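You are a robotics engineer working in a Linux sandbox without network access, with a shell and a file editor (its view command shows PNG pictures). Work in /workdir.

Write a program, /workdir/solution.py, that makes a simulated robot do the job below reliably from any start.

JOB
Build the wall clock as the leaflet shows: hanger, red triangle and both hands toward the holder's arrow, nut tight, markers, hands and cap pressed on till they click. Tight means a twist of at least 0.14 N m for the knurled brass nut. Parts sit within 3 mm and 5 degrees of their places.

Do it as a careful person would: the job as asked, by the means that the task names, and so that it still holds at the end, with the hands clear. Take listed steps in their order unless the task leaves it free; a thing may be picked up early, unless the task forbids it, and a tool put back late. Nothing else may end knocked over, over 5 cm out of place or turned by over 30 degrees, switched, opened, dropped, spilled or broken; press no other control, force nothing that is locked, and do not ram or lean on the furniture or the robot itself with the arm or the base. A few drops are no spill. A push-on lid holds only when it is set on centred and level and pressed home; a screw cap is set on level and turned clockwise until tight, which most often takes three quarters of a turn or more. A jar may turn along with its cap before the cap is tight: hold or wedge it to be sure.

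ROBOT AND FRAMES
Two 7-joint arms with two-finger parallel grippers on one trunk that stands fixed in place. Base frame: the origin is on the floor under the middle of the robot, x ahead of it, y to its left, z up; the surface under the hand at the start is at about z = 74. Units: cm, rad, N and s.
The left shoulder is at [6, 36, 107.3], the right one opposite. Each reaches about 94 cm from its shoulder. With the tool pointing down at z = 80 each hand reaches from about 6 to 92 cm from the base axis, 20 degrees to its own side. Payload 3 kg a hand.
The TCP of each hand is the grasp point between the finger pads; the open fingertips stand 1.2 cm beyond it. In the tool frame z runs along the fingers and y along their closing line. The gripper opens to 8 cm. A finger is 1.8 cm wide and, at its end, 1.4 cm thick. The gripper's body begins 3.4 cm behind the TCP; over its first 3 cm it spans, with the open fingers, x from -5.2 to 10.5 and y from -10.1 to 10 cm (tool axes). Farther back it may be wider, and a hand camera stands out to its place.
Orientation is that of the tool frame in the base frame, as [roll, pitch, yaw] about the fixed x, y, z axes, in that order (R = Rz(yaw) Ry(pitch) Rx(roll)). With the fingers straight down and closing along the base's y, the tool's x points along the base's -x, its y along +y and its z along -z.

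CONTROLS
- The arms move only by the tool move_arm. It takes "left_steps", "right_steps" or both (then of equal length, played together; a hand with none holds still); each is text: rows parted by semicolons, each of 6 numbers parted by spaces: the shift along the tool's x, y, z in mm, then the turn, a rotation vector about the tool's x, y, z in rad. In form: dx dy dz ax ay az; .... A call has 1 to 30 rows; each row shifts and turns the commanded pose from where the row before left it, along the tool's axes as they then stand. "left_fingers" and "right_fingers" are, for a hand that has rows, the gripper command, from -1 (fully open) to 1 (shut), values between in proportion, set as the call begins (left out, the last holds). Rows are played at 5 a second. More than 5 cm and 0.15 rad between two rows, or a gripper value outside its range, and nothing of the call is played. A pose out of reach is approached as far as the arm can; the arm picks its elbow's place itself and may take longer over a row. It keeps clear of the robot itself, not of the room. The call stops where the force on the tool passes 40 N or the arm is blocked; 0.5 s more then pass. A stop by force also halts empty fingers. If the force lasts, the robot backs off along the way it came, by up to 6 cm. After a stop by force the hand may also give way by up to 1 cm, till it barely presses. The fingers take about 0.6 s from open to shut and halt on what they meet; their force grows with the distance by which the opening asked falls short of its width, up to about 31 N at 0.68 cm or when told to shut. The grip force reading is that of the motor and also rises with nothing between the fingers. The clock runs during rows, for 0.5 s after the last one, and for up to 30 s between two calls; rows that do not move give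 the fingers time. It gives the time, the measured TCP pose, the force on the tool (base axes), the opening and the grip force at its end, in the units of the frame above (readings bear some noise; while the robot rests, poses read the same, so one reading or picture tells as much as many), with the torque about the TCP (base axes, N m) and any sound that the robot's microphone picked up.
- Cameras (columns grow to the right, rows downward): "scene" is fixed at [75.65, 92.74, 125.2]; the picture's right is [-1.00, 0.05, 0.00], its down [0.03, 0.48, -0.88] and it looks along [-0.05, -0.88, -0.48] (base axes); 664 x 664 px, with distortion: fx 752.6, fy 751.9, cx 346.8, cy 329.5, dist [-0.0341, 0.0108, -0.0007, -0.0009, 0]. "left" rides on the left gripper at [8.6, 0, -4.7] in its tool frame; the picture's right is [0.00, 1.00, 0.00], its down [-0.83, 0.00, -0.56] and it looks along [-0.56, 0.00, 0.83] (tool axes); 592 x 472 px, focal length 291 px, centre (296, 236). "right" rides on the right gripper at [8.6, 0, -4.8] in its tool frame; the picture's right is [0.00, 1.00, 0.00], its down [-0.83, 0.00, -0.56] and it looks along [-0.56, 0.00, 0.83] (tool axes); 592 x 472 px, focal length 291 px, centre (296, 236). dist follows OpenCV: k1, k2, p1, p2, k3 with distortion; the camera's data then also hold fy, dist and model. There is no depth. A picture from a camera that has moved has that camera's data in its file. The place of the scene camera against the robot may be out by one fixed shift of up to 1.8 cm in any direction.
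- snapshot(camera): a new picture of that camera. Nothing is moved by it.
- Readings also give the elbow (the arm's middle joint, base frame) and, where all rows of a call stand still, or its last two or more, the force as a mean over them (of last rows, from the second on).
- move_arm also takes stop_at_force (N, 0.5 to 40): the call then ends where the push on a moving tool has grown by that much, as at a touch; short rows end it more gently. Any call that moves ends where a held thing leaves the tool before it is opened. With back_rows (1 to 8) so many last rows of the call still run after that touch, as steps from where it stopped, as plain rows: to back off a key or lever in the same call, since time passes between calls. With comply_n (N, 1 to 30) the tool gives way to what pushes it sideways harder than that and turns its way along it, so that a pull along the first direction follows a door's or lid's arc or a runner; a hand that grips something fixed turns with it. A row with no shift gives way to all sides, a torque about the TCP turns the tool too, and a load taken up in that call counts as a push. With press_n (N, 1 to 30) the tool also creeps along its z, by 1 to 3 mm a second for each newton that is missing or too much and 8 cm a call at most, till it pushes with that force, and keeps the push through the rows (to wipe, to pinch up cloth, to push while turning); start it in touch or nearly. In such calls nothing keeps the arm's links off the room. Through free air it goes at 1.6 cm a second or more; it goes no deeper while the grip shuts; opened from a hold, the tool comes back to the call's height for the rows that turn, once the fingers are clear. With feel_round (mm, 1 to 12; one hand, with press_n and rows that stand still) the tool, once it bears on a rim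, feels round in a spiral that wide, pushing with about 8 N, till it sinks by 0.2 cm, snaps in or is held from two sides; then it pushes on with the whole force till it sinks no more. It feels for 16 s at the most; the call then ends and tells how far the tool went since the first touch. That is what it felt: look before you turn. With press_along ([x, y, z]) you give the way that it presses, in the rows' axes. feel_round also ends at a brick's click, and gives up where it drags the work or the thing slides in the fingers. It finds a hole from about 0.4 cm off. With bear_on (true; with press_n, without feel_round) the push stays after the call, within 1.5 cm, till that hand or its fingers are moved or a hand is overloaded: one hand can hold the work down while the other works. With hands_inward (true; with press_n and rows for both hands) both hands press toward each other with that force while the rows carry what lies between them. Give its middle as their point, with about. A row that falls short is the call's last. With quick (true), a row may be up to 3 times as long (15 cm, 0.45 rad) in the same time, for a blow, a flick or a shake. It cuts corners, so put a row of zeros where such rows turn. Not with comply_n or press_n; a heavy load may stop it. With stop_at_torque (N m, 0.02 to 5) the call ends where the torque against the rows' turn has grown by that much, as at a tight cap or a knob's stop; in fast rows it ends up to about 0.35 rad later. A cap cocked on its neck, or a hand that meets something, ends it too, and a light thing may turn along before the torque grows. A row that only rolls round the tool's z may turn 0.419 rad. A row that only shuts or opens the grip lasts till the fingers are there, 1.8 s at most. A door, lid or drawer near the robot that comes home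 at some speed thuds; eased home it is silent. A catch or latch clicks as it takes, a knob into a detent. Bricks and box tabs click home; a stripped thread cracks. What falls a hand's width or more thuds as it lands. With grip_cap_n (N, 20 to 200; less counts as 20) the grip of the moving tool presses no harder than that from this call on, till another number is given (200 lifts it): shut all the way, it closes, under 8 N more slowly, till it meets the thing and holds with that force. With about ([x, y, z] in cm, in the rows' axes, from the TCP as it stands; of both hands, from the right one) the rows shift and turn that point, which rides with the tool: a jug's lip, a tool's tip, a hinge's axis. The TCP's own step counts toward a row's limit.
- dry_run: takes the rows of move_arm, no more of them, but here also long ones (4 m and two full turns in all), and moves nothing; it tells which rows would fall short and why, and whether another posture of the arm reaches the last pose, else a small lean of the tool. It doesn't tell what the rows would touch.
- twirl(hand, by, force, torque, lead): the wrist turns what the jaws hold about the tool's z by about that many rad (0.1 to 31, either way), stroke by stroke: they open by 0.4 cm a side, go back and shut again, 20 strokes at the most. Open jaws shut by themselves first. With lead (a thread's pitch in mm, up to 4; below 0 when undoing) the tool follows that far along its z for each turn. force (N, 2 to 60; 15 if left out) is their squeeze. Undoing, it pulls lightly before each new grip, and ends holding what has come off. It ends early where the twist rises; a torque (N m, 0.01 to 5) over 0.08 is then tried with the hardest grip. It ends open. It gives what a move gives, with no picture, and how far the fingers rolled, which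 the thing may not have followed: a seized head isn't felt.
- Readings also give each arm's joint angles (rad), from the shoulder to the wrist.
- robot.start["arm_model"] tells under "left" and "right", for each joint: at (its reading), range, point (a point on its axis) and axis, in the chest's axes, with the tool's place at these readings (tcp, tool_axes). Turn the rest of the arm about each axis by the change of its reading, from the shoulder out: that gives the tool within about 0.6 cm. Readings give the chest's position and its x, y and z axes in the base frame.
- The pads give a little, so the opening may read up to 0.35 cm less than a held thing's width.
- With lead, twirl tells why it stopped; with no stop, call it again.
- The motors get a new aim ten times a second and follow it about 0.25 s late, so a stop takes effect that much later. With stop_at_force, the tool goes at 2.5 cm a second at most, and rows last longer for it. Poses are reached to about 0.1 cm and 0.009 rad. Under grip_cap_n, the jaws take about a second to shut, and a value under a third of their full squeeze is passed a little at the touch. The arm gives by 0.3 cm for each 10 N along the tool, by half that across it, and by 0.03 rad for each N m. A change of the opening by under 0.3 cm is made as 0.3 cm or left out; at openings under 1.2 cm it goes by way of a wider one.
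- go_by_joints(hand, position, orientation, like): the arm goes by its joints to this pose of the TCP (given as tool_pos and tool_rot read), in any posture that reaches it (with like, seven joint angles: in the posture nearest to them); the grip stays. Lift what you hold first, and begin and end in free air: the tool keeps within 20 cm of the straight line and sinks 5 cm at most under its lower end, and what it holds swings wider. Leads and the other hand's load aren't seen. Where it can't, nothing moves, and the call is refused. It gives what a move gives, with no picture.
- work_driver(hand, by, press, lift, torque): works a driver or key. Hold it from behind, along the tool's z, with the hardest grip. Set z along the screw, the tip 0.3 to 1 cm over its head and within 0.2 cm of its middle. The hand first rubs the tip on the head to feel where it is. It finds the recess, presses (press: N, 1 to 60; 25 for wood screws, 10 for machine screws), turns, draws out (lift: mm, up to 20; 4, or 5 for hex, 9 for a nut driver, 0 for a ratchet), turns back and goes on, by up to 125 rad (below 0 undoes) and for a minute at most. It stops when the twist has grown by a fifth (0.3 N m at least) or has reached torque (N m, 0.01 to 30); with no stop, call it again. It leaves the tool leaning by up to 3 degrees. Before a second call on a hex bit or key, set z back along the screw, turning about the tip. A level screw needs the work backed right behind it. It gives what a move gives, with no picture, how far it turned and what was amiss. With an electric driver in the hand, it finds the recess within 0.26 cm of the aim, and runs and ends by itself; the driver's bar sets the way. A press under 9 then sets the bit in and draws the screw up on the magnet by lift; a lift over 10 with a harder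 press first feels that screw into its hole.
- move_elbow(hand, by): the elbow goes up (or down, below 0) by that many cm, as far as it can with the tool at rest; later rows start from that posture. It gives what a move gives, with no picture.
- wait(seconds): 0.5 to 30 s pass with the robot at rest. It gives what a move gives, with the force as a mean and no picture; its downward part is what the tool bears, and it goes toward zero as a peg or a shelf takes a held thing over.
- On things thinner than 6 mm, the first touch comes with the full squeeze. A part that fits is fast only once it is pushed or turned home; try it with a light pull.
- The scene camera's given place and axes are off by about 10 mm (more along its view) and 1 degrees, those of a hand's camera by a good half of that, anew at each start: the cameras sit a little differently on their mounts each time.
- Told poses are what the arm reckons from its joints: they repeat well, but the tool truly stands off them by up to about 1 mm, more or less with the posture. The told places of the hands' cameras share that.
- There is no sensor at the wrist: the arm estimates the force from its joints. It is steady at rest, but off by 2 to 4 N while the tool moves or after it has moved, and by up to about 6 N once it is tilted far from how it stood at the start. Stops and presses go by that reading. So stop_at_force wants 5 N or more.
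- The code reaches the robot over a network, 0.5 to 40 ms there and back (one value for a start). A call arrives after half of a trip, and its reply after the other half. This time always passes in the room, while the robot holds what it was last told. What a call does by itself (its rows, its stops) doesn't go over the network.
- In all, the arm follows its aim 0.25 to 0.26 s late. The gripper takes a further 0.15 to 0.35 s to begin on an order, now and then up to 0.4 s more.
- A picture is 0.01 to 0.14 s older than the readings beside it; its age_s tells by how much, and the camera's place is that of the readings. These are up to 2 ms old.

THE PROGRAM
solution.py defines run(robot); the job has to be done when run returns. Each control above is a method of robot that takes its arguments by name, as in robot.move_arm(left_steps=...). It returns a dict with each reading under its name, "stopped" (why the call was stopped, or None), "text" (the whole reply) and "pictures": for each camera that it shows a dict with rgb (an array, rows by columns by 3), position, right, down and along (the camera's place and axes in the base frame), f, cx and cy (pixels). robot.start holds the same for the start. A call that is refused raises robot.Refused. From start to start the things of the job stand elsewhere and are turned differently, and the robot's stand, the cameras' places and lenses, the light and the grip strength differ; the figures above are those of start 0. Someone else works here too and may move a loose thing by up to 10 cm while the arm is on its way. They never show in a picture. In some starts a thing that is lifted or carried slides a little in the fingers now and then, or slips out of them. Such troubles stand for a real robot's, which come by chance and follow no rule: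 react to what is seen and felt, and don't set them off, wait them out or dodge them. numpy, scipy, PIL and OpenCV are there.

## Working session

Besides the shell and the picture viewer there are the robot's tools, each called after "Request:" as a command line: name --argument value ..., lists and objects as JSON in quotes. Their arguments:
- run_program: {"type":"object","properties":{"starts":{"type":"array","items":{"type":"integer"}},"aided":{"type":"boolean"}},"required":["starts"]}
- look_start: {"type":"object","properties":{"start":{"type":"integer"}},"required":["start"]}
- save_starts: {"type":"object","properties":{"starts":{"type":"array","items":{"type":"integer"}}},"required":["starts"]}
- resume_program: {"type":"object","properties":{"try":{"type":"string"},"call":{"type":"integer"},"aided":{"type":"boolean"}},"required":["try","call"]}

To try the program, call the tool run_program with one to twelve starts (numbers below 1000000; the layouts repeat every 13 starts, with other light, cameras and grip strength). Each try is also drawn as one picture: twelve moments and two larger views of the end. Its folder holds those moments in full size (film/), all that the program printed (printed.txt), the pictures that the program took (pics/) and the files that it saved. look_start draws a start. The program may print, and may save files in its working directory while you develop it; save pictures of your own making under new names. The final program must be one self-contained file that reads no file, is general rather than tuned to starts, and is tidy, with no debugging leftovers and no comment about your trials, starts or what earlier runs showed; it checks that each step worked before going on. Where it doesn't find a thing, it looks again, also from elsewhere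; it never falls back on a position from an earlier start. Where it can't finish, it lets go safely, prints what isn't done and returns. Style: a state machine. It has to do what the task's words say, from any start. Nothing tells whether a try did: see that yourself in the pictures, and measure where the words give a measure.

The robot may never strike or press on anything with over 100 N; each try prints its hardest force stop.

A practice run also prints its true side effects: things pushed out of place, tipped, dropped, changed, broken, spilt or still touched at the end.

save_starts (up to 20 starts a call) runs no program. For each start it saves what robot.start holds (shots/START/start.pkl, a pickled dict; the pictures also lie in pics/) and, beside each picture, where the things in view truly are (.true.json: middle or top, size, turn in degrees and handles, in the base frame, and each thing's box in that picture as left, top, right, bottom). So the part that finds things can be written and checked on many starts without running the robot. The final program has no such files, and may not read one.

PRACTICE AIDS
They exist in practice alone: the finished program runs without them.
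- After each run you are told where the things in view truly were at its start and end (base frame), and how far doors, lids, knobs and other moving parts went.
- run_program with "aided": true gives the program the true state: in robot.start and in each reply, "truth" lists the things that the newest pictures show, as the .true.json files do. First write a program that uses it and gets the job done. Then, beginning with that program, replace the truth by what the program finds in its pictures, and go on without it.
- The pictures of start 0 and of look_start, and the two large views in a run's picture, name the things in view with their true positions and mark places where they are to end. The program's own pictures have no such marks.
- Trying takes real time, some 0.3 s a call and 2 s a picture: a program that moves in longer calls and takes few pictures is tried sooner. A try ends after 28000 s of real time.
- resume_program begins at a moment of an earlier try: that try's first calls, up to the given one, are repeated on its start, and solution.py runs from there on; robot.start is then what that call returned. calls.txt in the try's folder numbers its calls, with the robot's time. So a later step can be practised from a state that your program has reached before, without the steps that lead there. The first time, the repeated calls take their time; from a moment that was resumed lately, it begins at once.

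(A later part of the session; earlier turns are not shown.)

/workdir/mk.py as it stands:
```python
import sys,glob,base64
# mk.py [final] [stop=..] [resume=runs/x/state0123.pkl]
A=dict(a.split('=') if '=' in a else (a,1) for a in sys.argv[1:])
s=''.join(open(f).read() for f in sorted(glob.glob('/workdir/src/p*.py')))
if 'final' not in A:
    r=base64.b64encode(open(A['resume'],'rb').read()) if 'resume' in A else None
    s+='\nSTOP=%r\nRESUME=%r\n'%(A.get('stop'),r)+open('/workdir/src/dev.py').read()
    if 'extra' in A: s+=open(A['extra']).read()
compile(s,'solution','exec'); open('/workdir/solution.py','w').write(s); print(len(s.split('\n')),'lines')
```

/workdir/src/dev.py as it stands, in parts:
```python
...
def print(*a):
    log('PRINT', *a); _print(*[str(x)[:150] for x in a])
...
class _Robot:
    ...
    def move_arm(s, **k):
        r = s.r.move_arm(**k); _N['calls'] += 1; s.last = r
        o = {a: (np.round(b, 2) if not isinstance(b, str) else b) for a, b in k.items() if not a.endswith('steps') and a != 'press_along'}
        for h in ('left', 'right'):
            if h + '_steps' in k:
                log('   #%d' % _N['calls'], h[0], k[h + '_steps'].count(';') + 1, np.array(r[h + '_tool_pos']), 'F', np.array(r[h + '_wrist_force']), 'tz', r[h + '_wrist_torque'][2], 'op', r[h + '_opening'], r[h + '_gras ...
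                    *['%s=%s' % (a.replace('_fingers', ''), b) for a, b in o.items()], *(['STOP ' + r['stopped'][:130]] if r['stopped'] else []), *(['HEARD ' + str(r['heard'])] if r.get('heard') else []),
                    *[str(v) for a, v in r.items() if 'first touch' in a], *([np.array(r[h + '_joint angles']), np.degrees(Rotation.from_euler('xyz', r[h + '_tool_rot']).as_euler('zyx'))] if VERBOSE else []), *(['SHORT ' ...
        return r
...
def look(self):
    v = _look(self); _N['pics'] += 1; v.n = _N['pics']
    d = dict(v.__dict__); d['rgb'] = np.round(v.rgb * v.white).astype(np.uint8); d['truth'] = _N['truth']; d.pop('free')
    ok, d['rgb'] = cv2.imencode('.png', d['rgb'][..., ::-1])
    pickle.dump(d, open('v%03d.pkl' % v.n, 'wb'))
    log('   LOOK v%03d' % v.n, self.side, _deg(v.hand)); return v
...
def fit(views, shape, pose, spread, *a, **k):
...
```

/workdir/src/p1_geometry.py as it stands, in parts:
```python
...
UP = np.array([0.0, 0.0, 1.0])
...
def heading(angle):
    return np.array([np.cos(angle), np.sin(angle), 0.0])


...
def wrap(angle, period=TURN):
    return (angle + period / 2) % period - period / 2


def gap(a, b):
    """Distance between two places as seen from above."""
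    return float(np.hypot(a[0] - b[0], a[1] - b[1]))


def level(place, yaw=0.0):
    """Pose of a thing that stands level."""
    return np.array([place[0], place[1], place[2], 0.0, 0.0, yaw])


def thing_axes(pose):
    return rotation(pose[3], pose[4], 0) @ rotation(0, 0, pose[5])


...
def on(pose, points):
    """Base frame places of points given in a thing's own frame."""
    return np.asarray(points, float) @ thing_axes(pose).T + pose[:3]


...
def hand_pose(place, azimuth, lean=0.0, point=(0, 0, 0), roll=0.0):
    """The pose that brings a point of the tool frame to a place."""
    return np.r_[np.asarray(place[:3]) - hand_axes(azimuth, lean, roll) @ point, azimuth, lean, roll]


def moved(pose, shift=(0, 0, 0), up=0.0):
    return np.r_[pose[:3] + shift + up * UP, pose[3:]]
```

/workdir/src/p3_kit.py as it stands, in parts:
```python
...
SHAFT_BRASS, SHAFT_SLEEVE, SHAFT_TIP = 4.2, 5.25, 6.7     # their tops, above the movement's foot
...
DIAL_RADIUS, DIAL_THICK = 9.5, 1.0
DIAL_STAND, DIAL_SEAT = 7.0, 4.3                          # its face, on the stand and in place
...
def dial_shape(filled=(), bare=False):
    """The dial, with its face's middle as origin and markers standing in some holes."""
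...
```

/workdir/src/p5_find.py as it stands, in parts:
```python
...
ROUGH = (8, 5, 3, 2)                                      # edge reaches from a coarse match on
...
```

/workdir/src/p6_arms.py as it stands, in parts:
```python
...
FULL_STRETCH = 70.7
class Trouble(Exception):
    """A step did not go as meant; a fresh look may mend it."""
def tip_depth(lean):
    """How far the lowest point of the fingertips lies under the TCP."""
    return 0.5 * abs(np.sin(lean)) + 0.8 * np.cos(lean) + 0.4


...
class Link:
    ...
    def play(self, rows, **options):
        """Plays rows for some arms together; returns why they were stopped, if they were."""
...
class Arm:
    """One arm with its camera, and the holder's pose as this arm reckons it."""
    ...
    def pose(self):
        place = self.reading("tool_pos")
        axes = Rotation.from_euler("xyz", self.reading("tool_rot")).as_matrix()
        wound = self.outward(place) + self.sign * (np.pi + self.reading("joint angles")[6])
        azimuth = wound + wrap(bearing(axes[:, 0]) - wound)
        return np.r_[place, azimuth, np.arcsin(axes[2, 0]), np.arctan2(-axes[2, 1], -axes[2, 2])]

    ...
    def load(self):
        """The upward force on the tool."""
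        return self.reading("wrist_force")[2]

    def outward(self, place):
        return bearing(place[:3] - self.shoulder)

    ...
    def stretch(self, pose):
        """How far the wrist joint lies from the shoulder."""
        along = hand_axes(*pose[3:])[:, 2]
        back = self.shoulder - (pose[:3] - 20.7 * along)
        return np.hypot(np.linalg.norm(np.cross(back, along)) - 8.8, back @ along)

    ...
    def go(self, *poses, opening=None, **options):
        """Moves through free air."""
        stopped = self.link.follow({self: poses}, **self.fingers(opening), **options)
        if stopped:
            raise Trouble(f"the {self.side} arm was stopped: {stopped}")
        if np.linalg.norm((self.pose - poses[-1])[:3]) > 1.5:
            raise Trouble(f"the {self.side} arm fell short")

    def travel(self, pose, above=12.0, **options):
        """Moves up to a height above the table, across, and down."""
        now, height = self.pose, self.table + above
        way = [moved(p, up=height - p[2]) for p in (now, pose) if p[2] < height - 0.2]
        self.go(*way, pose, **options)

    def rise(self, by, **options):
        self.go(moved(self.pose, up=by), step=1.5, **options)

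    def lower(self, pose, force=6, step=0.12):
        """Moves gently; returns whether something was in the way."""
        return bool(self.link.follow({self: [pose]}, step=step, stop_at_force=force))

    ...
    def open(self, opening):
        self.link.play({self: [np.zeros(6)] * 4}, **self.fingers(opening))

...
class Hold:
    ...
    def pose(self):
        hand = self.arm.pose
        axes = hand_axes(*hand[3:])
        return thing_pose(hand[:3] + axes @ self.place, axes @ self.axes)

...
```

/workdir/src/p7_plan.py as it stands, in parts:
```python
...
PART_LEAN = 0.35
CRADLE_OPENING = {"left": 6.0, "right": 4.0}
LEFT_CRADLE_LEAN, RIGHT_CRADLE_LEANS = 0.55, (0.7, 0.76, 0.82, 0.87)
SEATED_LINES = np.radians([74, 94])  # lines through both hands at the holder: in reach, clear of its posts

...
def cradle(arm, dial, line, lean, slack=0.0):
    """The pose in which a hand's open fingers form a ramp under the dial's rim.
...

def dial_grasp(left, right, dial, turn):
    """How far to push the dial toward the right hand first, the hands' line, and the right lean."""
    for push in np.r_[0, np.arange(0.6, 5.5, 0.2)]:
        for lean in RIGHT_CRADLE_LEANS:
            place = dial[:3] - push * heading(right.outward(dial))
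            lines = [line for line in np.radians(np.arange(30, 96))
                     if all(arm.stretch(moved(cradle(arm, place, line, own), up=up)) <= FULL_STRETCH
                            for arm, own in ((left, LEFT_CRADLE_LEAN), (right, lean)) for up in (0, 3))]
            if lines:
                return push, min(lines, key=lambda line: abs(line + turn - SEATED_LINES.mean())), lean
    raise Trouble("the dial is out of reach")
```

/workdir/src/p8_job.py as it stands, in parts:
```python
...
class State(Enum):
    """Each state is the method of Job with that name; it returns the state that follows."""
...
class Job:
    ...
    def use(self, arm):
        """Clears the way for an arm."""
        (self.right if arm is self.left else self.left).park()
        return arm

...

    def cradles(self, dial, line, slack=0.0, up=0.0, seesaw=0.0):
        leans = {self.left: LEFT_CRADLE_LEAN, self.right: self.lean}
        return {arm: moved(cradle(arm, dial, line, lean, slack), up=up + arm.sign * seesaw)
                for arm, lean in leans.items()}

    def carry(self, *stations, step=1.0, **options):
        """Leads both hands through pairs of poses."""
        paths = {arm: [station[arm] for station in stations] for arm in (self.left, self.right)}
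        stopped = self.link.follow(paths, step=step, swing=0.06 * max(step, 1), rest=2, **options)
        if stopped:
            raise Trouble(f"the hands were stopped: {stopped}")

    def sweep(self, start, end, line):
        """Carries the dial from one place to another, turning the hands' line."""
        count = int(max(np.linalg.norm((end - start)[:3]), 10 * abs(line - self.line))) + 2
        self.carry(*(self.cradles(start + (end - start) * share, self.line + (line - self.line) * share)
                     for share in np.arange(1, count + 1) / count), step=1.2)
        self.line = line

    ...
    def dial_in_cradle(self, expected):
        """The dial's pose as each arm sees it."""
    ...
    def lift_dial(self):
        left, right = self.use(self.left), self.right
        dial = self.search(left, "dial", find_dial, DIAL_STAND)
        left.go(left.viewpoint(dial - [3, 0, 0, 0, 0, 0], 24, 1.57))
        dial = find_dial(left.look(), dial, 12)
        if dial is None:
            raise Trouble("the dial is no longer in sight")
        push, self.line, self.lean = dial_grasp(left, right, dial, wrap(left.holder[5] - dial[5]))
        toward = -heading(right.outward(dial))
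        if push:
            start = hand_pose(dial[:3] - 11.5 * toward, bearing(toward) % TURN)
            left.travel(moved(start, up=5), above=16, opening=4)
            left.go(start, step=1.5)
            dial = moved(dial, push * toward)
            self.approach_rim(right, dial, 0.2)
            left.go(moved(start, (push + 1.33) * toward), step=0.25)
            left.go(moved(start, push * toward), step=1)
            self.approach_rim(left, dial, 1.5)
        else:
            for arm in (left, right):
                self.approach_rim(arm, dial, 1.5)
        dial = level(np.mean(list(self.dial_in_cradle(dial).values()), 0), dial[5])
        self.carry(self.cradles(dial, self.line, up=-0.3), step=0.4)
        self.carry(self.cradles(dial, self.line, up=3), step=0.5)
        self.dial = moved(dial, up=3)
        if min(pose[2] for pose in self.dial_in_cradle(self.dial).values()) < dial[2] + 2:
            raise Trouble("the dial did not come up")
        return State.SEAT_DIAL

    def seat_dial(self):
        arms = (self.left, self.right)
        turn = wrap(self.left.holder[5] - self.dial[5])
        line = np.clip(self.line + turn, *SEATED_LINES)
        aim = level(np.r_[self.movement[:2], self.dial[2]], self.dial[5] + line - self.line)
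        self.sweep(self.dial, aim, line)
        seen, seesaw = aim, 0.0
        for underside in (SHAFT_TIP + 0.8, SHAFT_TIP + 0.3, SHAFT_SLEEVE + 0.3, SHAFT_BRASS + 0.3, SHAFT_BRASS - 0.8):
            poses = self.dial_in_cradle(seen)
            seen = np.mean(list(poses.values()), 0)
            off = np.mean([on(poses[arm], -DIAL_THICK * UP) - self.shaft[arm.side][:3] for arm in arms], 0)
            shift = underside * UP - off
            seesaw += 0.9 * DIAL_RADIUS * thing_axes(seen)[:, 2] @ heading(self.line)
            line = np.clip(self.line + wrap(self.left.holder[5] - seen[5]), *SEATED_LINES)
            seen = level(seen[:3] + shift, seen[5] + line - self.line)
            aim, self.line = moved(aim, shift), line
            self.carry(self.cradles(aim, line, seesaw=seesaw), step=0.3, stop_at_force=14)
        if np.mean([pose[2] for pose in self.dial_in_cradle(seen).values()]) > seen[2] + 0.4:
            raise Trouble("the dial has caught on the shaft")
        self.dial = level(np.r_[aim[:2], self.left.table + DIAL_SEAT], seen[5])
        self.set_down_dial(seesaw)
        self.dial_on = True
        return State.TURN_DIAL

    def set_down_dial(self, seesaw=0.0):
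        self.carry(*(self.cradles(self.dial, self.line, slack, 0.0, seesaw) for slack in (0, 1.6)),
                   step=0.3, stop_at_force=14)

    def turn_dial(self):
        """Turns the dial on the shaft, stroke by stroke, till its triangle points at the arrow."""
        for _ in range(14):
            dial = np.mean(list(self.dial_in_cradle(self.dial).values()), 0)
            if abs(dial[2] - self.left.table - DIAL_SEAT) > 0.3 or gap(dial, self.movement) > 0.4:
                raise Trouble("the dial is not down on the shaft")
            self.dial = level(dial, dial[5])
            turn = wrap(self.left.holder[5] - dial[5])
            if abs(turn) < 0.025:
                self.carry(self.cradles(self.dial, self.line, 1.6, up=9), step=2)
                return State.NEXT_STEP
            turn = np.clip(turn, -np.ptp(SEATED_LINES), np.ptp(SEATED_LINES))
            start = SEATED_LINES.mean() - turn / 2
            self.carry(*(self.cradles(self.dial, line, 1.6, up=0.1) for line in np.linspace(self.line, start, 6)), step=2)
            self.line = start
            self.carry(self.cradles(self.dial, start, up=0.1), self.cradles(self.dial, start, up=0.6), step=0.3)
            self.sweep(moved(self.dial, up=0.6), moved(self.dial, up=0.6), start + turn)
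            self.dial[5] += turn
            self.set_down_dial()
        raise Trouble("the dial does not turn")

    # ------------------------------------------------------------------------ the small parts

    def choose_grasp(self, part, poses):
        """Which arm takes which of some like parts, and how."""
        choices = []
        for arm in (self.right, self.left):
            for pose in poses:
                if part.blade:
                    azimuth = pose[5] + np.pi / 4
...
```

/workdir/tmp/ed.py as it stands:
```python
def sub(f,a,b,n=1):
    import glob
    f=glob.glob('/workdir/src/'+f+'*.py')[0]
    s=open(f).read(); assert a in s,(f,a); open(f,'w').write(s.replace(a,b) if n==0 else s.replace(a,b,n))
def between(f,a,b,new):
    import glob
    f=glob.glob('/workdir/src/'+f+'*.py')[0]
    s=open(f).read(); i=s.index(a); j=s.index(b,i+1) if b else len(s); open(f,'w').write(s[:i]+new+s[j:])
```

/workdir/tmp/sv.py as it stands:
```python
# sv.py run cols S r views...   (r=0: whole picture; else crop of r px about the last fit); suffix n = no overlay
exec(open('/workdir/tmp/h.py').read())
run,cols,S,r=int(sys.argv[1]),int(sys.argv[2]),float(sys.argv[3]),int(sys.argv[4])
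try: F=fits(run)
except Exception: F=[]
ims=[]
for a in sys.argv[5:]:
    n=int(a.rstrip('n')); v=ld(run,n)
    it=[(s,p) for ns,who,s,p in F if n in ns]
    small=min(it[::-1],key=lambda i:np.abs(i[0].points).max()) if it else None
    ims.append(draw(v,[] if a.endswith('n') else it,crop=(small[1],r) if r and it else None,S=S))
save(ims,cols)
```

```bash
cd /workdir && python - <<'EOF'
exec(open('tmp/ed.py').read())
s=open('src/dev.py').read()
s=s.replace("*(['SHORT ' + r['text'][:300]] if 'short' in r['text'] else [])","*['SHORT ' + l[:110] for l in r['text'].split('\\n') if 'short' in l][:1]")
open('src/dev.py','w').write(s)
sub('p7',"SEATED_LINES = np.radians([74, 94])  # lines through both hands at the holder: in reach, clear of its posts","SEATED_LINE = np.radians(69)        # through both hands at the holder: in reach, and clear of its posts")
sub('p7','{"left": 6.0, "right": 4.0}','{"left": 6.0, "right": 2.0}')
sub('p7','def dial_grasp(left, right, dial, turn):','def dial_grasp(left, right, dial):')
sub('p7','np.radians(np.arange(30, 96))','np.arange(0.5, right.outward(place) + 0.6, 0.02)')
sub('p7','abs(line + turn - SEATED_LINES.mean())','abs(line - SEATED_LINE)')
sub('p8','dial_grasp(left, right, dial, wrap(left.holder[5] - dial[5]))','dial_grasp(left, right, dial)')
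between('p8','    def seat_dial','    # ------------------------------------------------------------------------ the small','''    def seat_dial(self):
        """Threads the dial onto the shaft, looking at it before each of the shaft's steps."""
        arms = (self.left, self.right)
        aim = level(np.r_[self.movement[:2], self.dial[2]], self.dial[5] + SEATED_LINE - self.line)
        self.sweep(self.dial, aim, SEATED_LINE)
        seen, seesaw = aim, 0.0
        for underside in (SHAFT_TIP + 0.8, SHAFT_TIP + 0.3, SHAFT_SLEEVE + 0.3, SHAFT_BRASS + 0.3, SHAFT_BRASS - 0.8):
            poses = self.dial_in_cradle(seen)
            seen = np.mean(list(poses.values()), 0)
            off = np.mean([on(poses[arm], -DIAL_THICK * UP) - self.shaft[arm.side][:3] for arm in arms], 0)
            shift = underside * UP - off
            seesaw += 0.6 * DIAL_RADIUS * thing_axes(seen)[:, 2] @ heading(self.line)
            aim, seen = moved(aim, shift), level(seen[:3] + shift, seen[5])
            self.carry(self.cradles(aim, seesaw=seesaw), step=0.3, stop_at_force=14)
        if np.mean([pose[2] for pose in self.dial_in_cradle(seen).values()]) > seen[2] + 0.4:
            raise Trouble("the dial has caught on the shaft")
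        aim = moved(aim, up=self.left.table + DIAL_SEAT - seen[2] - 0.1)
        self.carry(*(self.cradles(aim, slack, seesaw=seesaw) for slack in (0, 1.6)), step=0.3, stop_at_force=14)
        self.carry(self.cradles(aim, 1.6, up=9), step=2)
        self.dial, self.dial_on = level(np.r_[self.movement[:2], self.left.table + DIAL_SEAT], seen[5]), True
        return State.TURN_DIAL

    def turn_dial(self):
        """Turns the dial under two fingertips till its triangle points at the arrow."""
        arm = self.use(self.left)
        azimuth = arm.outward(self.dial) + 1.3
        for _ in range(6):
            arm.travel(hand_pose(self.dial[:3] + 8 * UP, azimuth), opening=8, rest=2)
            dial, support = fit([arm.look()], dial_shape(), self.dial, (0.5, 0.5, 0.5, 0.05, 0.05, 0.2), (12,) + ROUGH)
            if support < 0.45 or dial[2] > arm.table + DIAL_SEAT + 0.3 or gap(dial, self.movement) > 0.4:
                raise Trouble("the dial is not down on the shaft")
            self.dial = level(dial, dial[5])
            turn = np.clip(wrap(arm.holder[5] - dial[5]), -1.2, 1.2)
            if abs(turn) < 0.02:
                return State.NEXT_STEP
            touch = hand_pose(dial[:3] + tip_depth(0) * UP, azimuth)
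            arm.go(moved(touch, up=0.6), step=2)
            arm.lower(moved(touch, up=-0.3))
            strokes = int(abs(turn) / 0.08) + 1
            still = [np.zeros(6)] * 3
            self.link.play({arm: still + [np.r_[np.zeros(5), -turn / strokes]] * strokes + still}, press_n=8)
            arm.rise(3)
            self.dial[5] += turn
        raise Trouble("the dial does not turn")

''')
sub('p8','def cradles(self, dial, line, slack=0.0, up=0.0, seesaw=0.0):','def cradles(self, dial, slack=0.0, up=0.0, seesaw=0.0, swing=0.0):')
sub('p8','cradle(arm, dial, line, lean, slack), up=up + arm','cradle(arm, dial, self.line + swing, lean, slack), up=up + arm')
sub('p8','self.line + (line - self.line) * share)','swing=(line - self.line) * share)')
sub('p8','self.cradles(dial, self.line, up','self.cradles(dial, up',0)
EOF
python mk.py resume=runs/021_start0/state0088.pkl
```

```text
1488 lines
```

Request:
resume_program --try "021_start0" --call 88 --aided true

```text
start 0: the program ran to its end; ended at 212 s after 46 calls; force stops 0; side effects: none; picture: runs/024_start0/film.png
truly, at the start (base frame, cm): clock movement middle [80.4, 40.3, 77.4], turned -22.0 degrees; red rubber spacer middle [83.4, -7.6, 75.8], turned -92.0 degrees; blue resin dial middle [63.3, 42.1, 80.5], turned -84.0 degrees; steel washer middle [83.3, -13.6, 75.7], turned -92.0 degrees; knurled brass nut middle [83.1, -19.6, 75.2], turned -92.0 degrees; large gold marker middle [64.7, -4.8, 75.6], turned -100.0 degrees; large gold marker middle [63.9, -9.0, 75.6], turned -100.0 degrees; large gold marker middle [69.0, -5.6, 75.6], turned -100.0 degrees; large gold marker middle [68.2, -9.8, 75.6], turned -100.0 degrees; small white marker middle [63.1, -13.1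, 75.6], turned -100.0 degrees; small white marker middle [62.4, -17.2, 75.6], turned -100.0 degrees; small white marker middle [61.6, -21.4, 75.6], turned -100.0 degrees; small white marker middle [60.9, -25.5, 75.6], turned -100.0 degrees; small white marker middle [67.5, -13.9, 75.6], turned -100.0 degrees; small white marker middle [66.7, -18.0, 75.6], turned -100.0 degrees; small white marker middle [65.9, -22.2, 75.6], turned -100.0 degrees
truly, at the end (base frame, cm): clock movement middle [74.2, 14.9, 78.3], turned -90.0 degrees; blue resin dial middle [73.0, 14.8, 77.8], turned -84.0 degrees; steel washer middle [83.3, -13.6, 75.7], turned -92.0 degrees; knurled brass nut middle [83.1, -19.6, 75.2], turned -92.0 degrees; large gold marker middle [64.7, -4.8, 75.6], turned -100.0 degrees; large gold marker middle [63.9, -9.0, 75.6], turned -100.0 degrees; large gold marker middle [69.0, -5.6, 75.6], turned -100.0 degrees; large gold marker middle [68.2, -9.8, 75.6], turned -100.0 degrees; small white marker middle [63.1, -13.1, 75.6], turned -100.0 degrees; small white marker middle [62.4, -17.2, 75.6], turned -100.0 degrees; small white marker middle [61.6, -21.4, 75.6], turned -100.0 degrees; small white marker middle [60.9, -25.5, 75.6], turned -100.0 degrees; small white marker middle [67.5, -13.9, 75.6], turned -100.0 degrees; small white marker middle [66.7, -18.0, 75.6], turned -100.0 degrees; small white marker middle [65.9, -22.2, 75.6], turned -100.0 degrees; small white marker middle [65.2, -26.3, 75.6], turned -100.0 degrees
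dial: the dial is not down on the shaft
not done: dial, washer, nut, tightening the nut, gold marker at 12 o'clock, gold marker at 9 o'clock, gold marker at 6 o'clock, gold marker at 3 o'clo
```

```bash
cd /workdir; cat runs/024_start0/log.txt | cut -c1-170 | grep -v "LOOK" | sed -n '12,150p'
```

```text
   FIT dial_in_cradle [39] [63.31 41.96 80.98  0.34 -0.03  6.26] d [ 0.01  0.04 -0.1   0.25  0.02 -0.12] 0.89 T dial [63.3, 42.1, 80.5] -84.0 0
   #100 l 6 [66.76 50.89 78.97] F [1.3 2.4 1.9] tz 0.05 op 6.0 0.1
   #100 r 6 [59.83 32.89 78.84] F [ 2.4 -0.2  0.4] tz 0.13 op 2.01 0.1
   #101 l 9 [66.77 50.97 82.26] F [ 4.8  5.3 -0.1] tz -0.09 op 6.0 0.4
   #101 r 9 [59.79 32.9  82.09] F [-0.1 -3.5 -3.2] tz 0.17 op 2.01 0.8
   FIT dial_in_cradle [40] [63.32 42.15 84.12 -1.02 -1.06  6.54] d [-0.03  0.    0.05 -1.02 -1.06  0.16] 0.71 T dial [63.3, 42.1, 83.5] -84.0 1
   FIT dial_in_cradle [41] [63.24 42.   84.   -0.52 -1.04  6.39] d [-0.05  0.02 -0.07 -0.52 -1.04  0.  ] 0.82 T dial [63.3, 42.1, 83.5] -84.0 1
STATE seat_dial dial call 103 t 167.6
   #104 l 30 [76.25 23.93 82.35] F [ 3.6  5.5 -0.5] tz 0.06 op 6.0 0.3
   #104 r 30 [69.51  5.71 82.34] F [-0.4 -2.9 -1.4] tz -0.09 op 2.01 0.5
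   #105 l 2 [76.26 23.9  82.36] F [ 4.1  5.2 -0.8] tz 0.07 op 6.0 0.8
   #105 r 2 [69.52  5.68 82.32] F [-0.6 -3.4 -1.5] tz -0.07 op 2.01 0.5
   FIT dial_in_cradle [42] [72.94 15.   84.28 -1.75 -1.18  7.42] d [ 0.06 -0.03  0.2  -1.75 -1.18  0.79] 0.70 T dial [72.9, 14.9, 83.6] -83.0 2
   FIT dial_in_cradle [43] [72.85 14.85 84.14 -1.15 -1.23  7.23] d [-0.02  0.12  0.07 -1.15 -1.23  0.6 ] 0.82 T dial [72.9, 14.9, 83.6] -83.0 2
   #108 l 6 [76.57 24.02 81.53] F [ 4.1  8.  -1.7] tz 0.04 op 6.0 0.8 stop_at_force=14
   #108 r 6 [69.73  5.93 81.31] F [ 0.5 -6.9 -0.6] tz 0.19 op 2.01 0.1 stop_at_force=14
   FIT dial_in_cradle [44] [73.21 15.12 83.41 -1.45 -1.17  7.13] d [-0.06  0.03  0.05 -1.45 -1.17 -0.19] 0.68 T spacer [73.1, 15.1, 77.1] -54.0 0
   FIT dial_in_cradle [45] [73.07 14.95 83.25 -0.81 -1.21  6.95] d [-0.03  0.04 -0.1  -0.81 -1.21 -0.37] 0.81 T dial [73.1, 15.0, 82.8] -83.0 2
   #111 l 5 [76.47 23.93 81.11] F [ 2.5  6.9 -1.2] tz 0.02 op 6.0 0.1 stop_at_force=14
   #111 r 5 [69.61  6.   80.62] F [ 1.6 -5.2  0.3] tz -0.02 op 2.01 0.1 stop_at_force=14
   FIT dial_in_cradle [46] [73.09 15.04 82.9  -0.73 -1.31  6.99] d [-0.06  0.01  0.04 -0.73 -1.31 -0.05] 0.71 T spacer [73.1, 15.1, 77.1] -54.0 0
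   FIT dial_in_cradle [47] [72.98 14.88 82.74 -0.14 -1.35  6.78] d [ 0.01  0.04 -0.11 -0.14 -1.35 -0.26] 0.79 T dial [73.0, 15.0, 82.2] -83.0 1
   #114 l 7 [76.49 24.02 79.71] F [ 4.   6.5 -0.4] tz -0.02 op 6.0 0.4 stop_at_force=14
   #114 r 7 [69.59  6.13 79.31] F [ 0.6 -4.4 -0.4] tz 0.18 op 2.01 0.1 stop_at_force=14
   FIT dial_in_cradle [48] [73.03 15.13 81.53 -1.17 -1.65  6.8 ] d [-0.09  0.02  0.12 -1.17 -1.65 -0.09] 0.70 T dial [73.0, 15.1, 80.9] -83.0 2
   FIT dial_in_cradle [49] [72.94 14.96 81.37 -0.57 -1.64  6.62] d [-0.04  0.02 -0.03 -0.57 -1.64 -0.26] 0.82 T dial [73.0, 15.1, 80.9] -83.0 2
   #117 l 6 [76.47 24.04 78.58] F [ 4.1  6.6 -0.5] tz -0.02 op 6.0 1.1 stop_at_force=14
   #117 r 6 [69.61  6.16 78.16] F [ 1.3 -5.4 -0.1] tz 0.31 op 2.01 0.1 stop_at_force=14
   FIT dial_in_cradle [50] [73.06 15.15 80.39 -1.05 -1.25  6.88] d [-0.04  0.01  0.04 -1.05 -1.25  0.17] 0.71 T spacer [73.1, 15.1, 77.1] -54.0 0
   FIT dial_in_cradle [51] [72.96 14.98 80.25 -0.46 -1.25  6.73] d [-0.03  0.01 -0.11 -0.46 -1.25  0.02] 0.80 T dial [73.0, 15.1, 79.7] -83.0 1
   #120 l 6 [76.55 23.96 77.53] F [ 4.8  5.2 -0.1] tz 0.1 op 6.0 0.5 stop_at_force=14
   #120 r 6 [69.68  6.11 77.17] F [ 0.1 -4.5 -0.2] tz 0.17 op 2.01 0.0 stop_at_force=14
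   FIT dial_in_cradle [52] [73.13 15.09 79.37 -1.3  -1.27  6.93] d [-0.03  0.01  0.12 -1.3  -1.27  0.13] 0.71 T spacer [73.1, 15.1, 77.1] -54.0 0
   FIT dial_in_cradle [53] [73.   14.94 79.26 -0.73 -1.28  6.76] d [-0.02  0.04  0.   -0.73 -1.28 -0.05] 0.79 T dial [73.1, 15.0, 78.7] -83.0 2
   #123 l 12 [77.1  25.26 76.55] F [0.4 0.8 0.6] tz 0.03 op 6.0 0.0 stop_at_force=14
   #123 r 12 [69.03  4.93 76.4 ] F [3.5 5.7 3.8] tz 0.02 op 2.01 0.3 stop_at_force=14
   #124 l 7 [77.08 25.54 85.35] F [2.6 0.3 0.7] tz 0.01 op 6.0 0.1
   #124 r 7 [69.08  4.49 84.96] F [ 2.5 -0.2  0.2] tz 0.1 op 2.01 0.1
STATE turn_dial dial call 124 t 190.3
   #125 r 16 [ 50.03 -50.14 101.76] F [ 1.2  1.5 -1.6] tz 0.09 op 2.01 0.0
   #126 l 30 [72.99 15.04 86.31] F [0.7 1.6 0.9] tz 0.13 op 7.98 0.1 left=-1.0
   FIT turn_dial [54] [73.01 14.9  78.4   0.06 -0.06  6.79] d [ 0.01 -0.09  0.08  0.06 -0.06 -0.01] 0.97 T dial [73.0, 14.9, 77.8] -83.0 0
   #128 l 5 [73.02 14.81 80.2 ] F [0.8 2.2 0.4] tz 0.05 op 7.98 0.0
   #129 l 9 [73.   14.94 79.56] F [-0.1  2.4  3.9] tz 0.17 op 7.98 0.1 stop_at_force=6
   #130 l 8 [73.08 14.86 79.56] F [ 0.9 -0.3  7.4] tz 0.18 op 7.98 0.2 press_n=8
   #131 l 4 [72.99 14.99 82.15] F [0.6 0.1 0.9] tz -0.11 op 7.98 0.1
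   #132 l 4 [73.03 14.92 86.43] F [1.6 1.8 0.5] tz 0.05 op 7.98 0.1 left=-1.0
   FIT turn_dial [55] [73.08 14.9  78.39  0.15 -0.07 -0.15] d [ 0.06  0.   -0.01  0.15 -0.07 -0.32] 0.42 T spacer [73.0, 15.0, 77.1] -54.0 0
PRINT dial: the dial is not down on the shaft
   #134 l 13 [ 49.83  50.01 101.88] F [2.2 1.7 0.3] tz 0.08 op 7.98 0.0
PRINT not done: dial, washer, nut, tightening the nut, gold marker at 12 o'clock, gold marker at 9 o'clock, gold marker at 6 o'clock, gold marker at 3 o'clock, pressing t
```

```bash
cd /workdir && ls shots | tr '\n' ' '; cat > tmp/t7.py <<'EOF'
exec(open('/workdir/tmp/h.py').read())
import json
L=Arm(None,'left');R=Arm(None,'right')
seen={}
for d in glob.glob('/workdir/shots/*'):
    n=int(d.split('/')[-1])
    for f in glob.glob(d+'/**/*.true.json',recursive=True):
        J=json.load(open(f)); J=J if isinstance(J,list) else J.get('things',J)
        for t in J:
            if 'dial' in t['name']: seen.setdefault(n%13,{})['dial']=t
            if 'movement' in t['name']: seen.setdefault(n%13,{})['mov']=t
for k in sorted(seen):
    t=seen[k].get('dial')
    if not t: print(k,'none'); continue
    dial=level([*t['centre'][:2],81.0],np.radians(t['yaw']+90))
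    push,line,lean=dial_grasp(L,R,dial)
    place=dial[:3]-push*heading(R.outward(dial))
    ok=[round(np.degrees(l)) for l in np.arange(0.3,R.outward(place)+0.65,0.02) if all(a.stretch(moved(cradle(a,place,l,o),up=u))<=FULL_STRETCH for a,o in((L,.55),(R,lean)) for u in (0,3))]
    print(k,t['centre'],'mov',seen[k].get('mov',{}).get('centre'),'turn',-(t['yaw']+90),'push %.1f lean %.2f'%(push,lean),ok[0],ok[-1],'want',69+t['yaw']+90)
c=np.array([73,15,78.3])
for l in range(50,80,4): print(l,[round(a.stretch(moved(cradle(a,c,np.radians(l),o),up=u)),1) for a,o in((L,.55),(R,.7),(R,.87)) for u in (0,6)])
EOF
python tmp/t7.py
```

```text
0 1 10 11 12 2 3 4 5 6 7 8 9 0 [63.3, 42.1, 80.5] mov [80.4, 40.3, 77.4] turn -6.0 push 0.0 lean 0.70 33 74 want 75.0
1 [64.6, 37.0, 80.5] mov [87.0, 35.8, 77.4] turn 2.0 push 0.0 lean 0.70 21 88 want 67.0
2 [66.9, 44.7, 80.5] mov [86.8, 37.9, 77.4] turn 39.0 push 2.8 lean 0.76 48 58 want 30.0
3 [61.0, 40.0, 80.5] mov [81.7, 41.7, 77.4] turn 45.0 push 0.0 lean 0.70 17 91 want 24.0
4 [64.9, 35.5, 80.5] mov [84.4, 42.8, 77.4] turn 4.0 push 0.0 lean 0.70 22 87 want 65.0
5 [64.2, 39.2, 80.5] mov [86.9, 34.6, 77.4] turn 39.0 push 0.0 lean 0.70 21 84 want 30.0
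6 [62.0, 43.3, 80.5] mov [88.9, 35.9, 77.4] turn 15.0 push 0.0 lean 0.70 36 74 want 54.0
7 [68.3, 45.7, 80.5] mov [85.5, 40.0, 77.4] turn -27.0 push 4.4 lean 0.76 49 56 want 96.0
8 [66.0, 41.6, 80.5] mov [86.3, 35.2, 77.4] turn 9.0 push 0.0 lean 0.70 47 58 want 60.0
9 [59.2, 44.7, 80.5] mov [83.4, 43.1, 77.4] turn 10.0 push 0.0 lean 0.70 34 79 want 59.0
10 [66.5, 47.3, 80.5] mov [85.4, 35.6, 77.4] turn 35.0 push 4.6 lean 0.76 52 56 want 34.0
11 [65.7, 46.4, 80.5] mov [87.1, 37.5, 77.4] turn 21.0 push 3.4 lean 0.76 52 56 want 48.0
12 [64.5, 40.4, 80.5] mov [82.8, 40.5, 77.4] turn -20.0 push 0.0 lean 0.70 28 78 want 89.0
50 [np.float64(72.6), np.float64(72.0), np.float64(58.6), np.float64(56.8), np.float64(58.5), np.float64(56.4)]
54 [np.float64(71.4), np.float64(70.8), np.float64(58.8), np.float64(57.1), np.float64(58.7), np.float64(56.7)]
58 [np.float64(70.2), np.float64(69.5), np.float64(59.2), np.float64(57.5), np.float64(59.0), np.float64(57.0)]
62 [np.float64(68.9), np.float64(68.2), np.float64(59.7), np.float64(58.1), np.float64(59.4), np.float64(57.5)]
66 [np.float64(67.6), np.float64(66.9), np.float64(60.3), np.float64(58.8), np.float64(59.9), np.float64(58.1)]
70 [np.float64(66.3), np.float64(65.5), np.float64(61.0), np.float64(59.5), np.float64(60.6), np.float64(58.9)]
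74 [np.float64(65.0), np.float64(64.2), np.float64(61.9), np.float64(60.4), np.float64(61.4), np.float64(59.8)]
78 [np.float64(63.6), np.float64(62.8), np.float64(62.8), np.float64(61.4), np.float64(62.4), np.float64(60.8)]
```

```bash
cd /workdir && python - <<'EOF'
exec(open('tmp/ed.py').read())
sub('p7',"SEATED_LINE = np.radians(69)        # through both hands at the holder: in reach, and clear of its posts","SEATED_LINES = np.radians([62, 72])  # through both hands at the holder: in reach, clear of its posts")
sub('p7','{"left": 6.0, "right": 2.0}','{"left": 6.0, "right": 1.3}')
sub('p7','def dial_grasp(left, right, dial):','def dial_grasp(left, right, dial, turn):')
sub('p7','np.arange(0.5, right.outward(place) + 0.6, 0.02)','np.arange(0.4, right.outward(place) + 0.6, 0.02)')
sub('p7','abs(line - SEATED_LINE)','abs(line + turn - SEATED_LINES.mean())')
sub('p8','dial_grasp(left, right, dial)','dial_grasp(left, right, dial, wrap(left.holder[5] - dial[5]))')
between('p8','    def seat_dial','    # ------------------------------------------------------------------------ the small','''    def seat_dial(self):
        """Threads the dial onto the shaft, looking at it before each of the shaft's steps."""
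        arms = (self.left, self.right)
        line = np.clip(self.line + wrap(self.left.holder[5] - self.dial[5]), *SEATED_LINES)
        aim = level(np.r_[self.movement[:2], self.dial[2]], self.dial[5] + line - self.line)
        self.sweep(self.dial, aim, line)
        seen, seesaw = aim, 0.0
        for underside in (SHAFT_TIP + 0.8, SHAFT_TIP + 0.3, SHAFT_SLEEVE + 0.3, SHAFT_BRASS + 0.3, SHAFT_BRASS - 0.8):
            poses = self.dial_in_cradle(seen)
            seen = np.mean(list(poses.values()), 0)
            off = np.mean([on(poses[arm], -DIAL_THICK * UP) - self.shaft[arm.side][:3] for arm in arms], 0)
            shift = underside * UP - off
            seesaw += 0.6 * DIAL_RADIUS * thing_axes(seen)[:, 2] @ heading(self.line)
            line = np.clip(self.line + wrap(self.left.holder[5] - seen[5]), *SEATED_LINES)
            aim, seen, self.line = moved(aim, shift), level(seen[:3] + shift, seen[5] + line - self.line), line
            self.carry(self.cradles(aim, seesaw=seesaw), step=0.3, stop_at_force=14)
        if np.mean([pose[2] for pose in self.dial_in_cradle(seen).values()]) > seen[2] + 0.4:
            raise Trouble("the dial has caught on the shaft")
        self.set_down_dial(np.r_[aim[:2], self.left.table + DIAL_SEAT])
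        self.dial, self.dial_on = level(np.r_[self.movement[:2], self.left.table + DIAL_SEAT], seen[5]), True
        return State.TURN_DIAL

    def set_down_dial(self, place):
        self.carry(*(self.cradles(place, slack, up=0.1) for slack in (0, 1.2)), step=0.3, stop_at_force=14)

    def turn_dial(self):
        """Turns the dial on the shaft, stroke by stroke, till its triangle points at the arrow."""
        for _ in range(22):
            dial = np.mean(list(self.dial_in_cradle(self.dial).values()), 0)
            if abs(dial[2] - self.left.table - DIAL_SEAT) > 0.3 or gap(dial, self.movement) > 0.4:
                raise Trouble("the dial is not down on the shaft")
            self.dial = dial = level(np.r_[dial[:2], self.left.table + DIAL_SEAT], dial[5])
            turn = wrap(self.left.holder[5] - dial[5])
            if abs(turn) < 0.02:
                self.carry(self.cradles(dial, 1.2, up=9), step=2)
                return State.NEXT_STEP
            turn = np.clip(turn, -np.ptp(SEATED_LINES), np.ptp(SEATED_LINES))
            self.line = SEATED_LINES.mean() - turn / 2
            self.carry(self.cradles(dial, 1.2, up=0.1))
            self.carry(self.cradles(dial, 0.1, up=0.1), self.cradles(dial, 0.1, up=0.6), step=0.3, stop_at_force=14)
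            self.line += turn
            self.carry(self.cradles(dial, 0.1, up=0.6), step=0.3, stop_at_force=14)
            self.set_down_dial(dial)
            self.dial[5] += turn
        raise Trouble("the dial does not turn")

''')
EOF
python mk.py resume=runs/021_start0/state0088.pkl
```

```text
1489 lines
```

Request:
resume_program --try "021_start0" --call 88 --aided true

```text
start 0: the program ran to its end; ended at 243 s after 69 calls; force stops 0; side effects: clock nut is still touched; picture: runs/025_start0/film.png
truly, at the start (base frame, cm): clock movement middle [80.4, 40.3, 77.4], turned -22.0 degrees; red rubber spacer middle [83.4, -7.6, 75.8], turned -92.0 degrees; blue resin dial middle [63.3, 42.1, 80.5], turned -84.0 degrees; steel washer middle [83.3, -13.6, 75.7], turned -92.0 degrees; knurled brass nut middle [83.1, -19.6, 75.2], turned -92.0 degrees; large gold marker middle [64.7, -4.8, 75.6], turned -100.0 degrees; large gold marker middle [63.9, -9.0, 75.6], turned -100.0 degrees; large gold marker middle [69.0, -5.6, 75.6], turned -100.0 degrees; large gold marker middle [68.2, -9.8, 75.6], turned -100.0 degrees; small white marker middle [63.1, -13.1, 75.6], turned -100.0 degrees; small white marker middle [62.4, -17.2, 75.6], turned -100.0 degrees; small white marker middle [61.6, -21.4, 75.6], turned -100.0 degrees; small white marker middle [60.9, -25.5, 75.6], turned -100.0 degrees; small white marker middle [67.5, -13.9, 75.6], turned -100.0 degrees; small white marker middle [66.7, -18.0, 75.6], turned -100.0 degrees; small white marker middle [65.9, -22.2, 75.6], turned -100.0 degrees
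truly, at the end (base frame, cm): clock movement middle [74.2, 15.1, 78.3], turned -90.0 degrees; blue resin dial middle [73.0, 15.0, 77.8], turned -90.0 degrees; steel washer middle [73.0, 15.1, 78.4], turned -52.0 degrees; knurled brass nut middle [49.9, -50.1, 100.9], turned -121.0 degrees; large gold marker middle [64.7, -4.8, 75.6], turned -100.0 degrees; large gold marker middle [63.9, -9.0, 75.6], turned -100.0 degrees; large gold marker middle [69.0, -5.6, 75.6], turned -100.0 degrees; large gold marker middle [68.2, -9.8, 75.6], turned -100.0 degrees; small white marker middle [63.1, -13.1, 75.6], turned -100.0 degrees; small white marker middle [62.4, -17.2, 75.6], turned -100.0 degrees; small white marker middle [61.6, -21.4, 75.6], turned -100.0 degrees; small white marker middle [60.9, -25.5, 75.6], turned -100.0 degrees; small white marker middle [67.5, -13.9, 75.6], turned -100.0 degrees; small white marker middle [66.7, -18.0, 75.6], turned -100.0 degrees; small white marker middle [65.9, -22.2, 75.6], turned -100.0 degrees; small white marker middle [65.2, -26.3, 75.6], turned -100.0 degrees
nut: the nut has slipped
not done: nut, tightening the nut, gold marker at 12 o'clock, gold marker at 9 o'clock, gold marker at 6 o'clock, gold marker at 3 o'clock, pressing t
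```

```bash
cd /workdir; cat runs/025_start0/log.txt | cut -c1-170 | grep -v "LOOK" | sed -n '43,150p'
```

```text
   #120 r 6 [69.29  6.37 77.01] F [ 1.1 -5.6 -1.5] tz 0.09 op 1.32 0.6 stop_at_force=14
   FIT dial_in_cradle [52] [73.1  15.07 79.45 -0.76 -0.18 -0.16] d [-0.06 -0.02  0.2  -0.76 -0.18 -0.33] 0.78 T spacer [73.1, 15.1, 77.1] -54.0 0
   FIT dial_in_cradle [53] [72.99 14.9  79.35 -0.06 -0.25 -0.35] d [ 0.11 -0.03  0.09 -0.06 -0.25 -0.52] 0.76 T dial [73.0, 15.0, 78.8] -90.0 1
   #123 l 12 [77.39 24.96 76.64] F [ 1.1 -0.1  0.7] tz -0.05 op 6.0 0.0 stop_at_force=14
   #123 r 12 [68.89  5.47 76.52] F [ 1.7  1.8 -0.2] tz 0.03 op 1.32 0.0 stop_at_force=14
STATE turn_dial dial call 123 t 188.8
   FIT dial_in_cradle [54] [72.99 14.94 78.48 -0.73  0.1  -0.35] d [-0.08  0.01  0.16 -0.73  0.1  -0.52] 0.78 T dial [72.9, 14.9, 77.8] -91.0 0
   FIT dial_in_cradle [55] [72.89 14.74 78.31  0.28 -0.04 -0.55] d [ 0.1   0.   -0.01  0.28 -0.04 -0.72] 0.84 T dial [72.9, 14.9, 77.8] -91.0 0
   #126 l 7 [77.07 24.59 85.54] F [2.6 0.  1.1] tz -0.1 op 6.0 0.2
   #126 r 7 [68.58  4.76 85.5 ] F [ 2.6  0.8 -1. ] tz 0.0 op 1.32 0.1
STATE pick_part washer call 126 t 191.0
   #127 l 12 [ 50.08  49.98 102.15] F [1.5 0.6 1.8] tz -0.01 op 6.0 0.1
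   #128 r 13 [ 61.37 -10.09 109.02] F [ 1.3 -0.8 -0.9] tz 0.07 op 8.01 0.0 right=-1.0
   FIT find_board [56] [ 80.39 -16.6   74.75   0.     0.   -91.6 ] d [-0.01 -0.06  0.05  0.    0.   -1.6 ] 1.00 
   #130 r 11 [ 83.12 -13.79  81.51] F [ 1.8 -0.7 -1. ] tz 0.0 op 3.42 0.0 right=0.15
   FIT find_part [57] [ 83.21 -13.71  75.55   0.     0.     0.  ] d [-0.02 -0.02  0.    0.    0.    0.  ] 0.69 T washer [83.3, -13.6, 75.7] -92.0 0
   #132 r 5 [ 83.25 -13.73  78.39] F [ 0.3 -0.7  1. ] tz 0.0 op 3.42 0.0
   FIT pick_part [57, 58] [ 83.22 -13.73  75.55   0.     0.     0.  ] d [ 0.   -0.02  0.    0.    0.    0.  ] 0.71 T washer [83.3, -13.6, 75.7] -92.0 0
   #134 r 6 [ 83.23 -13.72  76.55] F [ 1.5 -0.5 -0.4] tz 0.02 op 3.42 0.1 stop_at_force=10
   #135 r 8 [ 83.23 -13.72  76.55] F [ 1.4 -0.4 -0.4] tz 0.02 op 1.98 31.0 grip_cap_n=200 right=1.0
   #136 r 3 [ 83.22 -13.69  78.99] F [ 0.4 -0.5 -1.8] tz -0.1 op 1.98 31.0
STATE set_part washer call 136 t 206.8
   #137 r 14 [72.93 14.87 84.58] F [ 1.1 -0.6 -0.1] tz 0.02 op 1.98 31.2
   FIT look [59] [72.89 14.8  83.58 -0.36 -0.06 38.79] d [-0.03 -0.07  0.    0.    0.    0.  ] 1.00 T washer [72.9, 14.9, 83.8] -53.0 2
   FIT sight_work [59] [72.93 14.9  78.28  0.02  0.03 -0.38] d [-0.    0.06  0.07  0.02  0.03  0.07] 0.98 T washer [72.9, 14.9, 83.8] -53.0 2
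   #139 r 4 [72.99 14.97 83.02] F [ 1.6 -1.2  0.6] tz 0.16 op 1.98 31.2
   FIT look [60] [72.94 14.88 82.02 -0.36 -0.06 38.79] d [-0.01 -0.02  0.    0.    0.    0.  ] 0.74 T dial [73.0, 15.0, 77.8] -90.0 0
   FIT sight_work [60] [72.93 14.89 78.28  0.03  0.01 -0.4 ] d [-0.   -0.    0.07  0.03  0.01 -0.02] 0.99 T dial [73.0, 15.0, 77.8] -90.0 0
   #141 r 3 [72.97 14.96 82.82] F [ 1.4 -0.3  0.8] tz 0.06 op 1.98 31.3
   #142 r 28 [73.03 15.01 79.72] F [ 1.7 -0.1  0.3] tz 0.0 op 1.98 31.1 stop_at_force=6
   #143 r 4 [73.03 15.01 79.72] F [ 1.2  0.2 -0.5] tz 0.04 op 2.97 0.0 right=0.25
   #144 r 5 [73.03 14.98 85.48] F [ 1.8 -0.2 -0.4] tz -0.08 op 2.97 0.1
STATE check_part washer call 144 t 222.1
   FIT sight_work [61] [72.94 14.91 78.28  0.03  0.05 -0.39] d [0.01 0.02 0.07 0.03 0.05 0.01] 1.00 T dial [73.0, 15.0, 77.8] -90.0 0
   FIT check_part [61] [72.93 14.93 78.11 -1.79  2.31 -0.05] d [-0.01  0.02 -0.17 -1.79  2.31 -0.01] 0.73 T dial [73.0, 15.0, 77.8] -90.0 0
STATE pick_part nut call 145 t 222.1
   #146 r 12 [ 61.37 -10.05 109.04] F [ 0.5 -1.1  0.2] tz -0.12 op 7.95 0.0 right=-1.0
   FIT find_board [62] [ 80.38 -16.67  74.75   0.     0.   -91.6 ] d [-0.06  0.06  0.04  0.    0.   -1.6 ] 1.00 
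   #148 r 12 [ 83.04 -19.69  81.25] F [ 0.7 -0.4 -0.6] tz 0.0 op 3.51 0.0 right=0.12
   FIT find_part [63] [ 83.03 -19.73  74.75   0.     0.     0.  ] d [-0.03  0.02  0.    0.    0.    0.  ] 0.86 T nut [83.1, -19.6, 75.2] -92.0 0
   #150 r 5 [ 83.03 -19.75  78.06] F [ 1.5 -0.6 -0.2] tz 0.03 op 3.51 0.1
   FIT pick_part [63, 64] [ 83.06 -19.73  74.76   0.     0.     0.  ] d [0.03 0.   0.01 0.   0.   0.  ] 0.75 T nut [83.1, -19.6, 75.2] -92.0 0
   #152 r 6 [ 83.01 -19.71  76.26] F [ 1.2 -0.4  0.7] tz -0.03 op 3.51 0.0 stop_at_force=10
   #153 r 8 [ 83.02 -19.74  76.28] F [ 1.9 -0.4  0.6] tz -0.08 op 2.01 30.7 grip_cap_n=200 right=1.0
   #154 r 3 [ 83.02 -19.69  78.75] F [ 1.3 -1.6 -1.6] tz -0.2 op 2.01 30.8
STATE set_part nut call 154 t 235.0
   #155 r 16 [73.01 14.93 85.13] F [ 1.4 -0.1 -1.3] tz 0.02 op 2.01 31.2
   FIT look [65] [73.01 14.9  83.61  0.03 -0.05 24.87] d [-0.03 -0.05  0.    0.    0.    0.  ] 0.44 T dial [73.0, 15.0, 77.8] -90.0 0
   FIT look [65] [73.07 15.   83.74  1.29 -0.04 24.9 ] d [0.09 0.09 0.13 1.25 0.01 0.04] 0.38 T dial [73.0, 15.0, 77.8] -90.0 0
PRINT nut: the nut has slipped
   #157 r 19 [ 50.19 -50.18 101.88] F [-0.5 -0.8 -1.5] tz 0.08 op 2.01 30.8
PRINT not done: nut, tightening the nut, gold marker at 12 o'clock, gold marker at 9 o'clock, gold marker at 6 o'clock, gold marker at 3 o'clock, pressing the gold marker
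```

```bash
cd /workdir && python tmp/sv.py 25 3 6 50 63 64 65 63n 64n 65n
```

```text
(no output)
```

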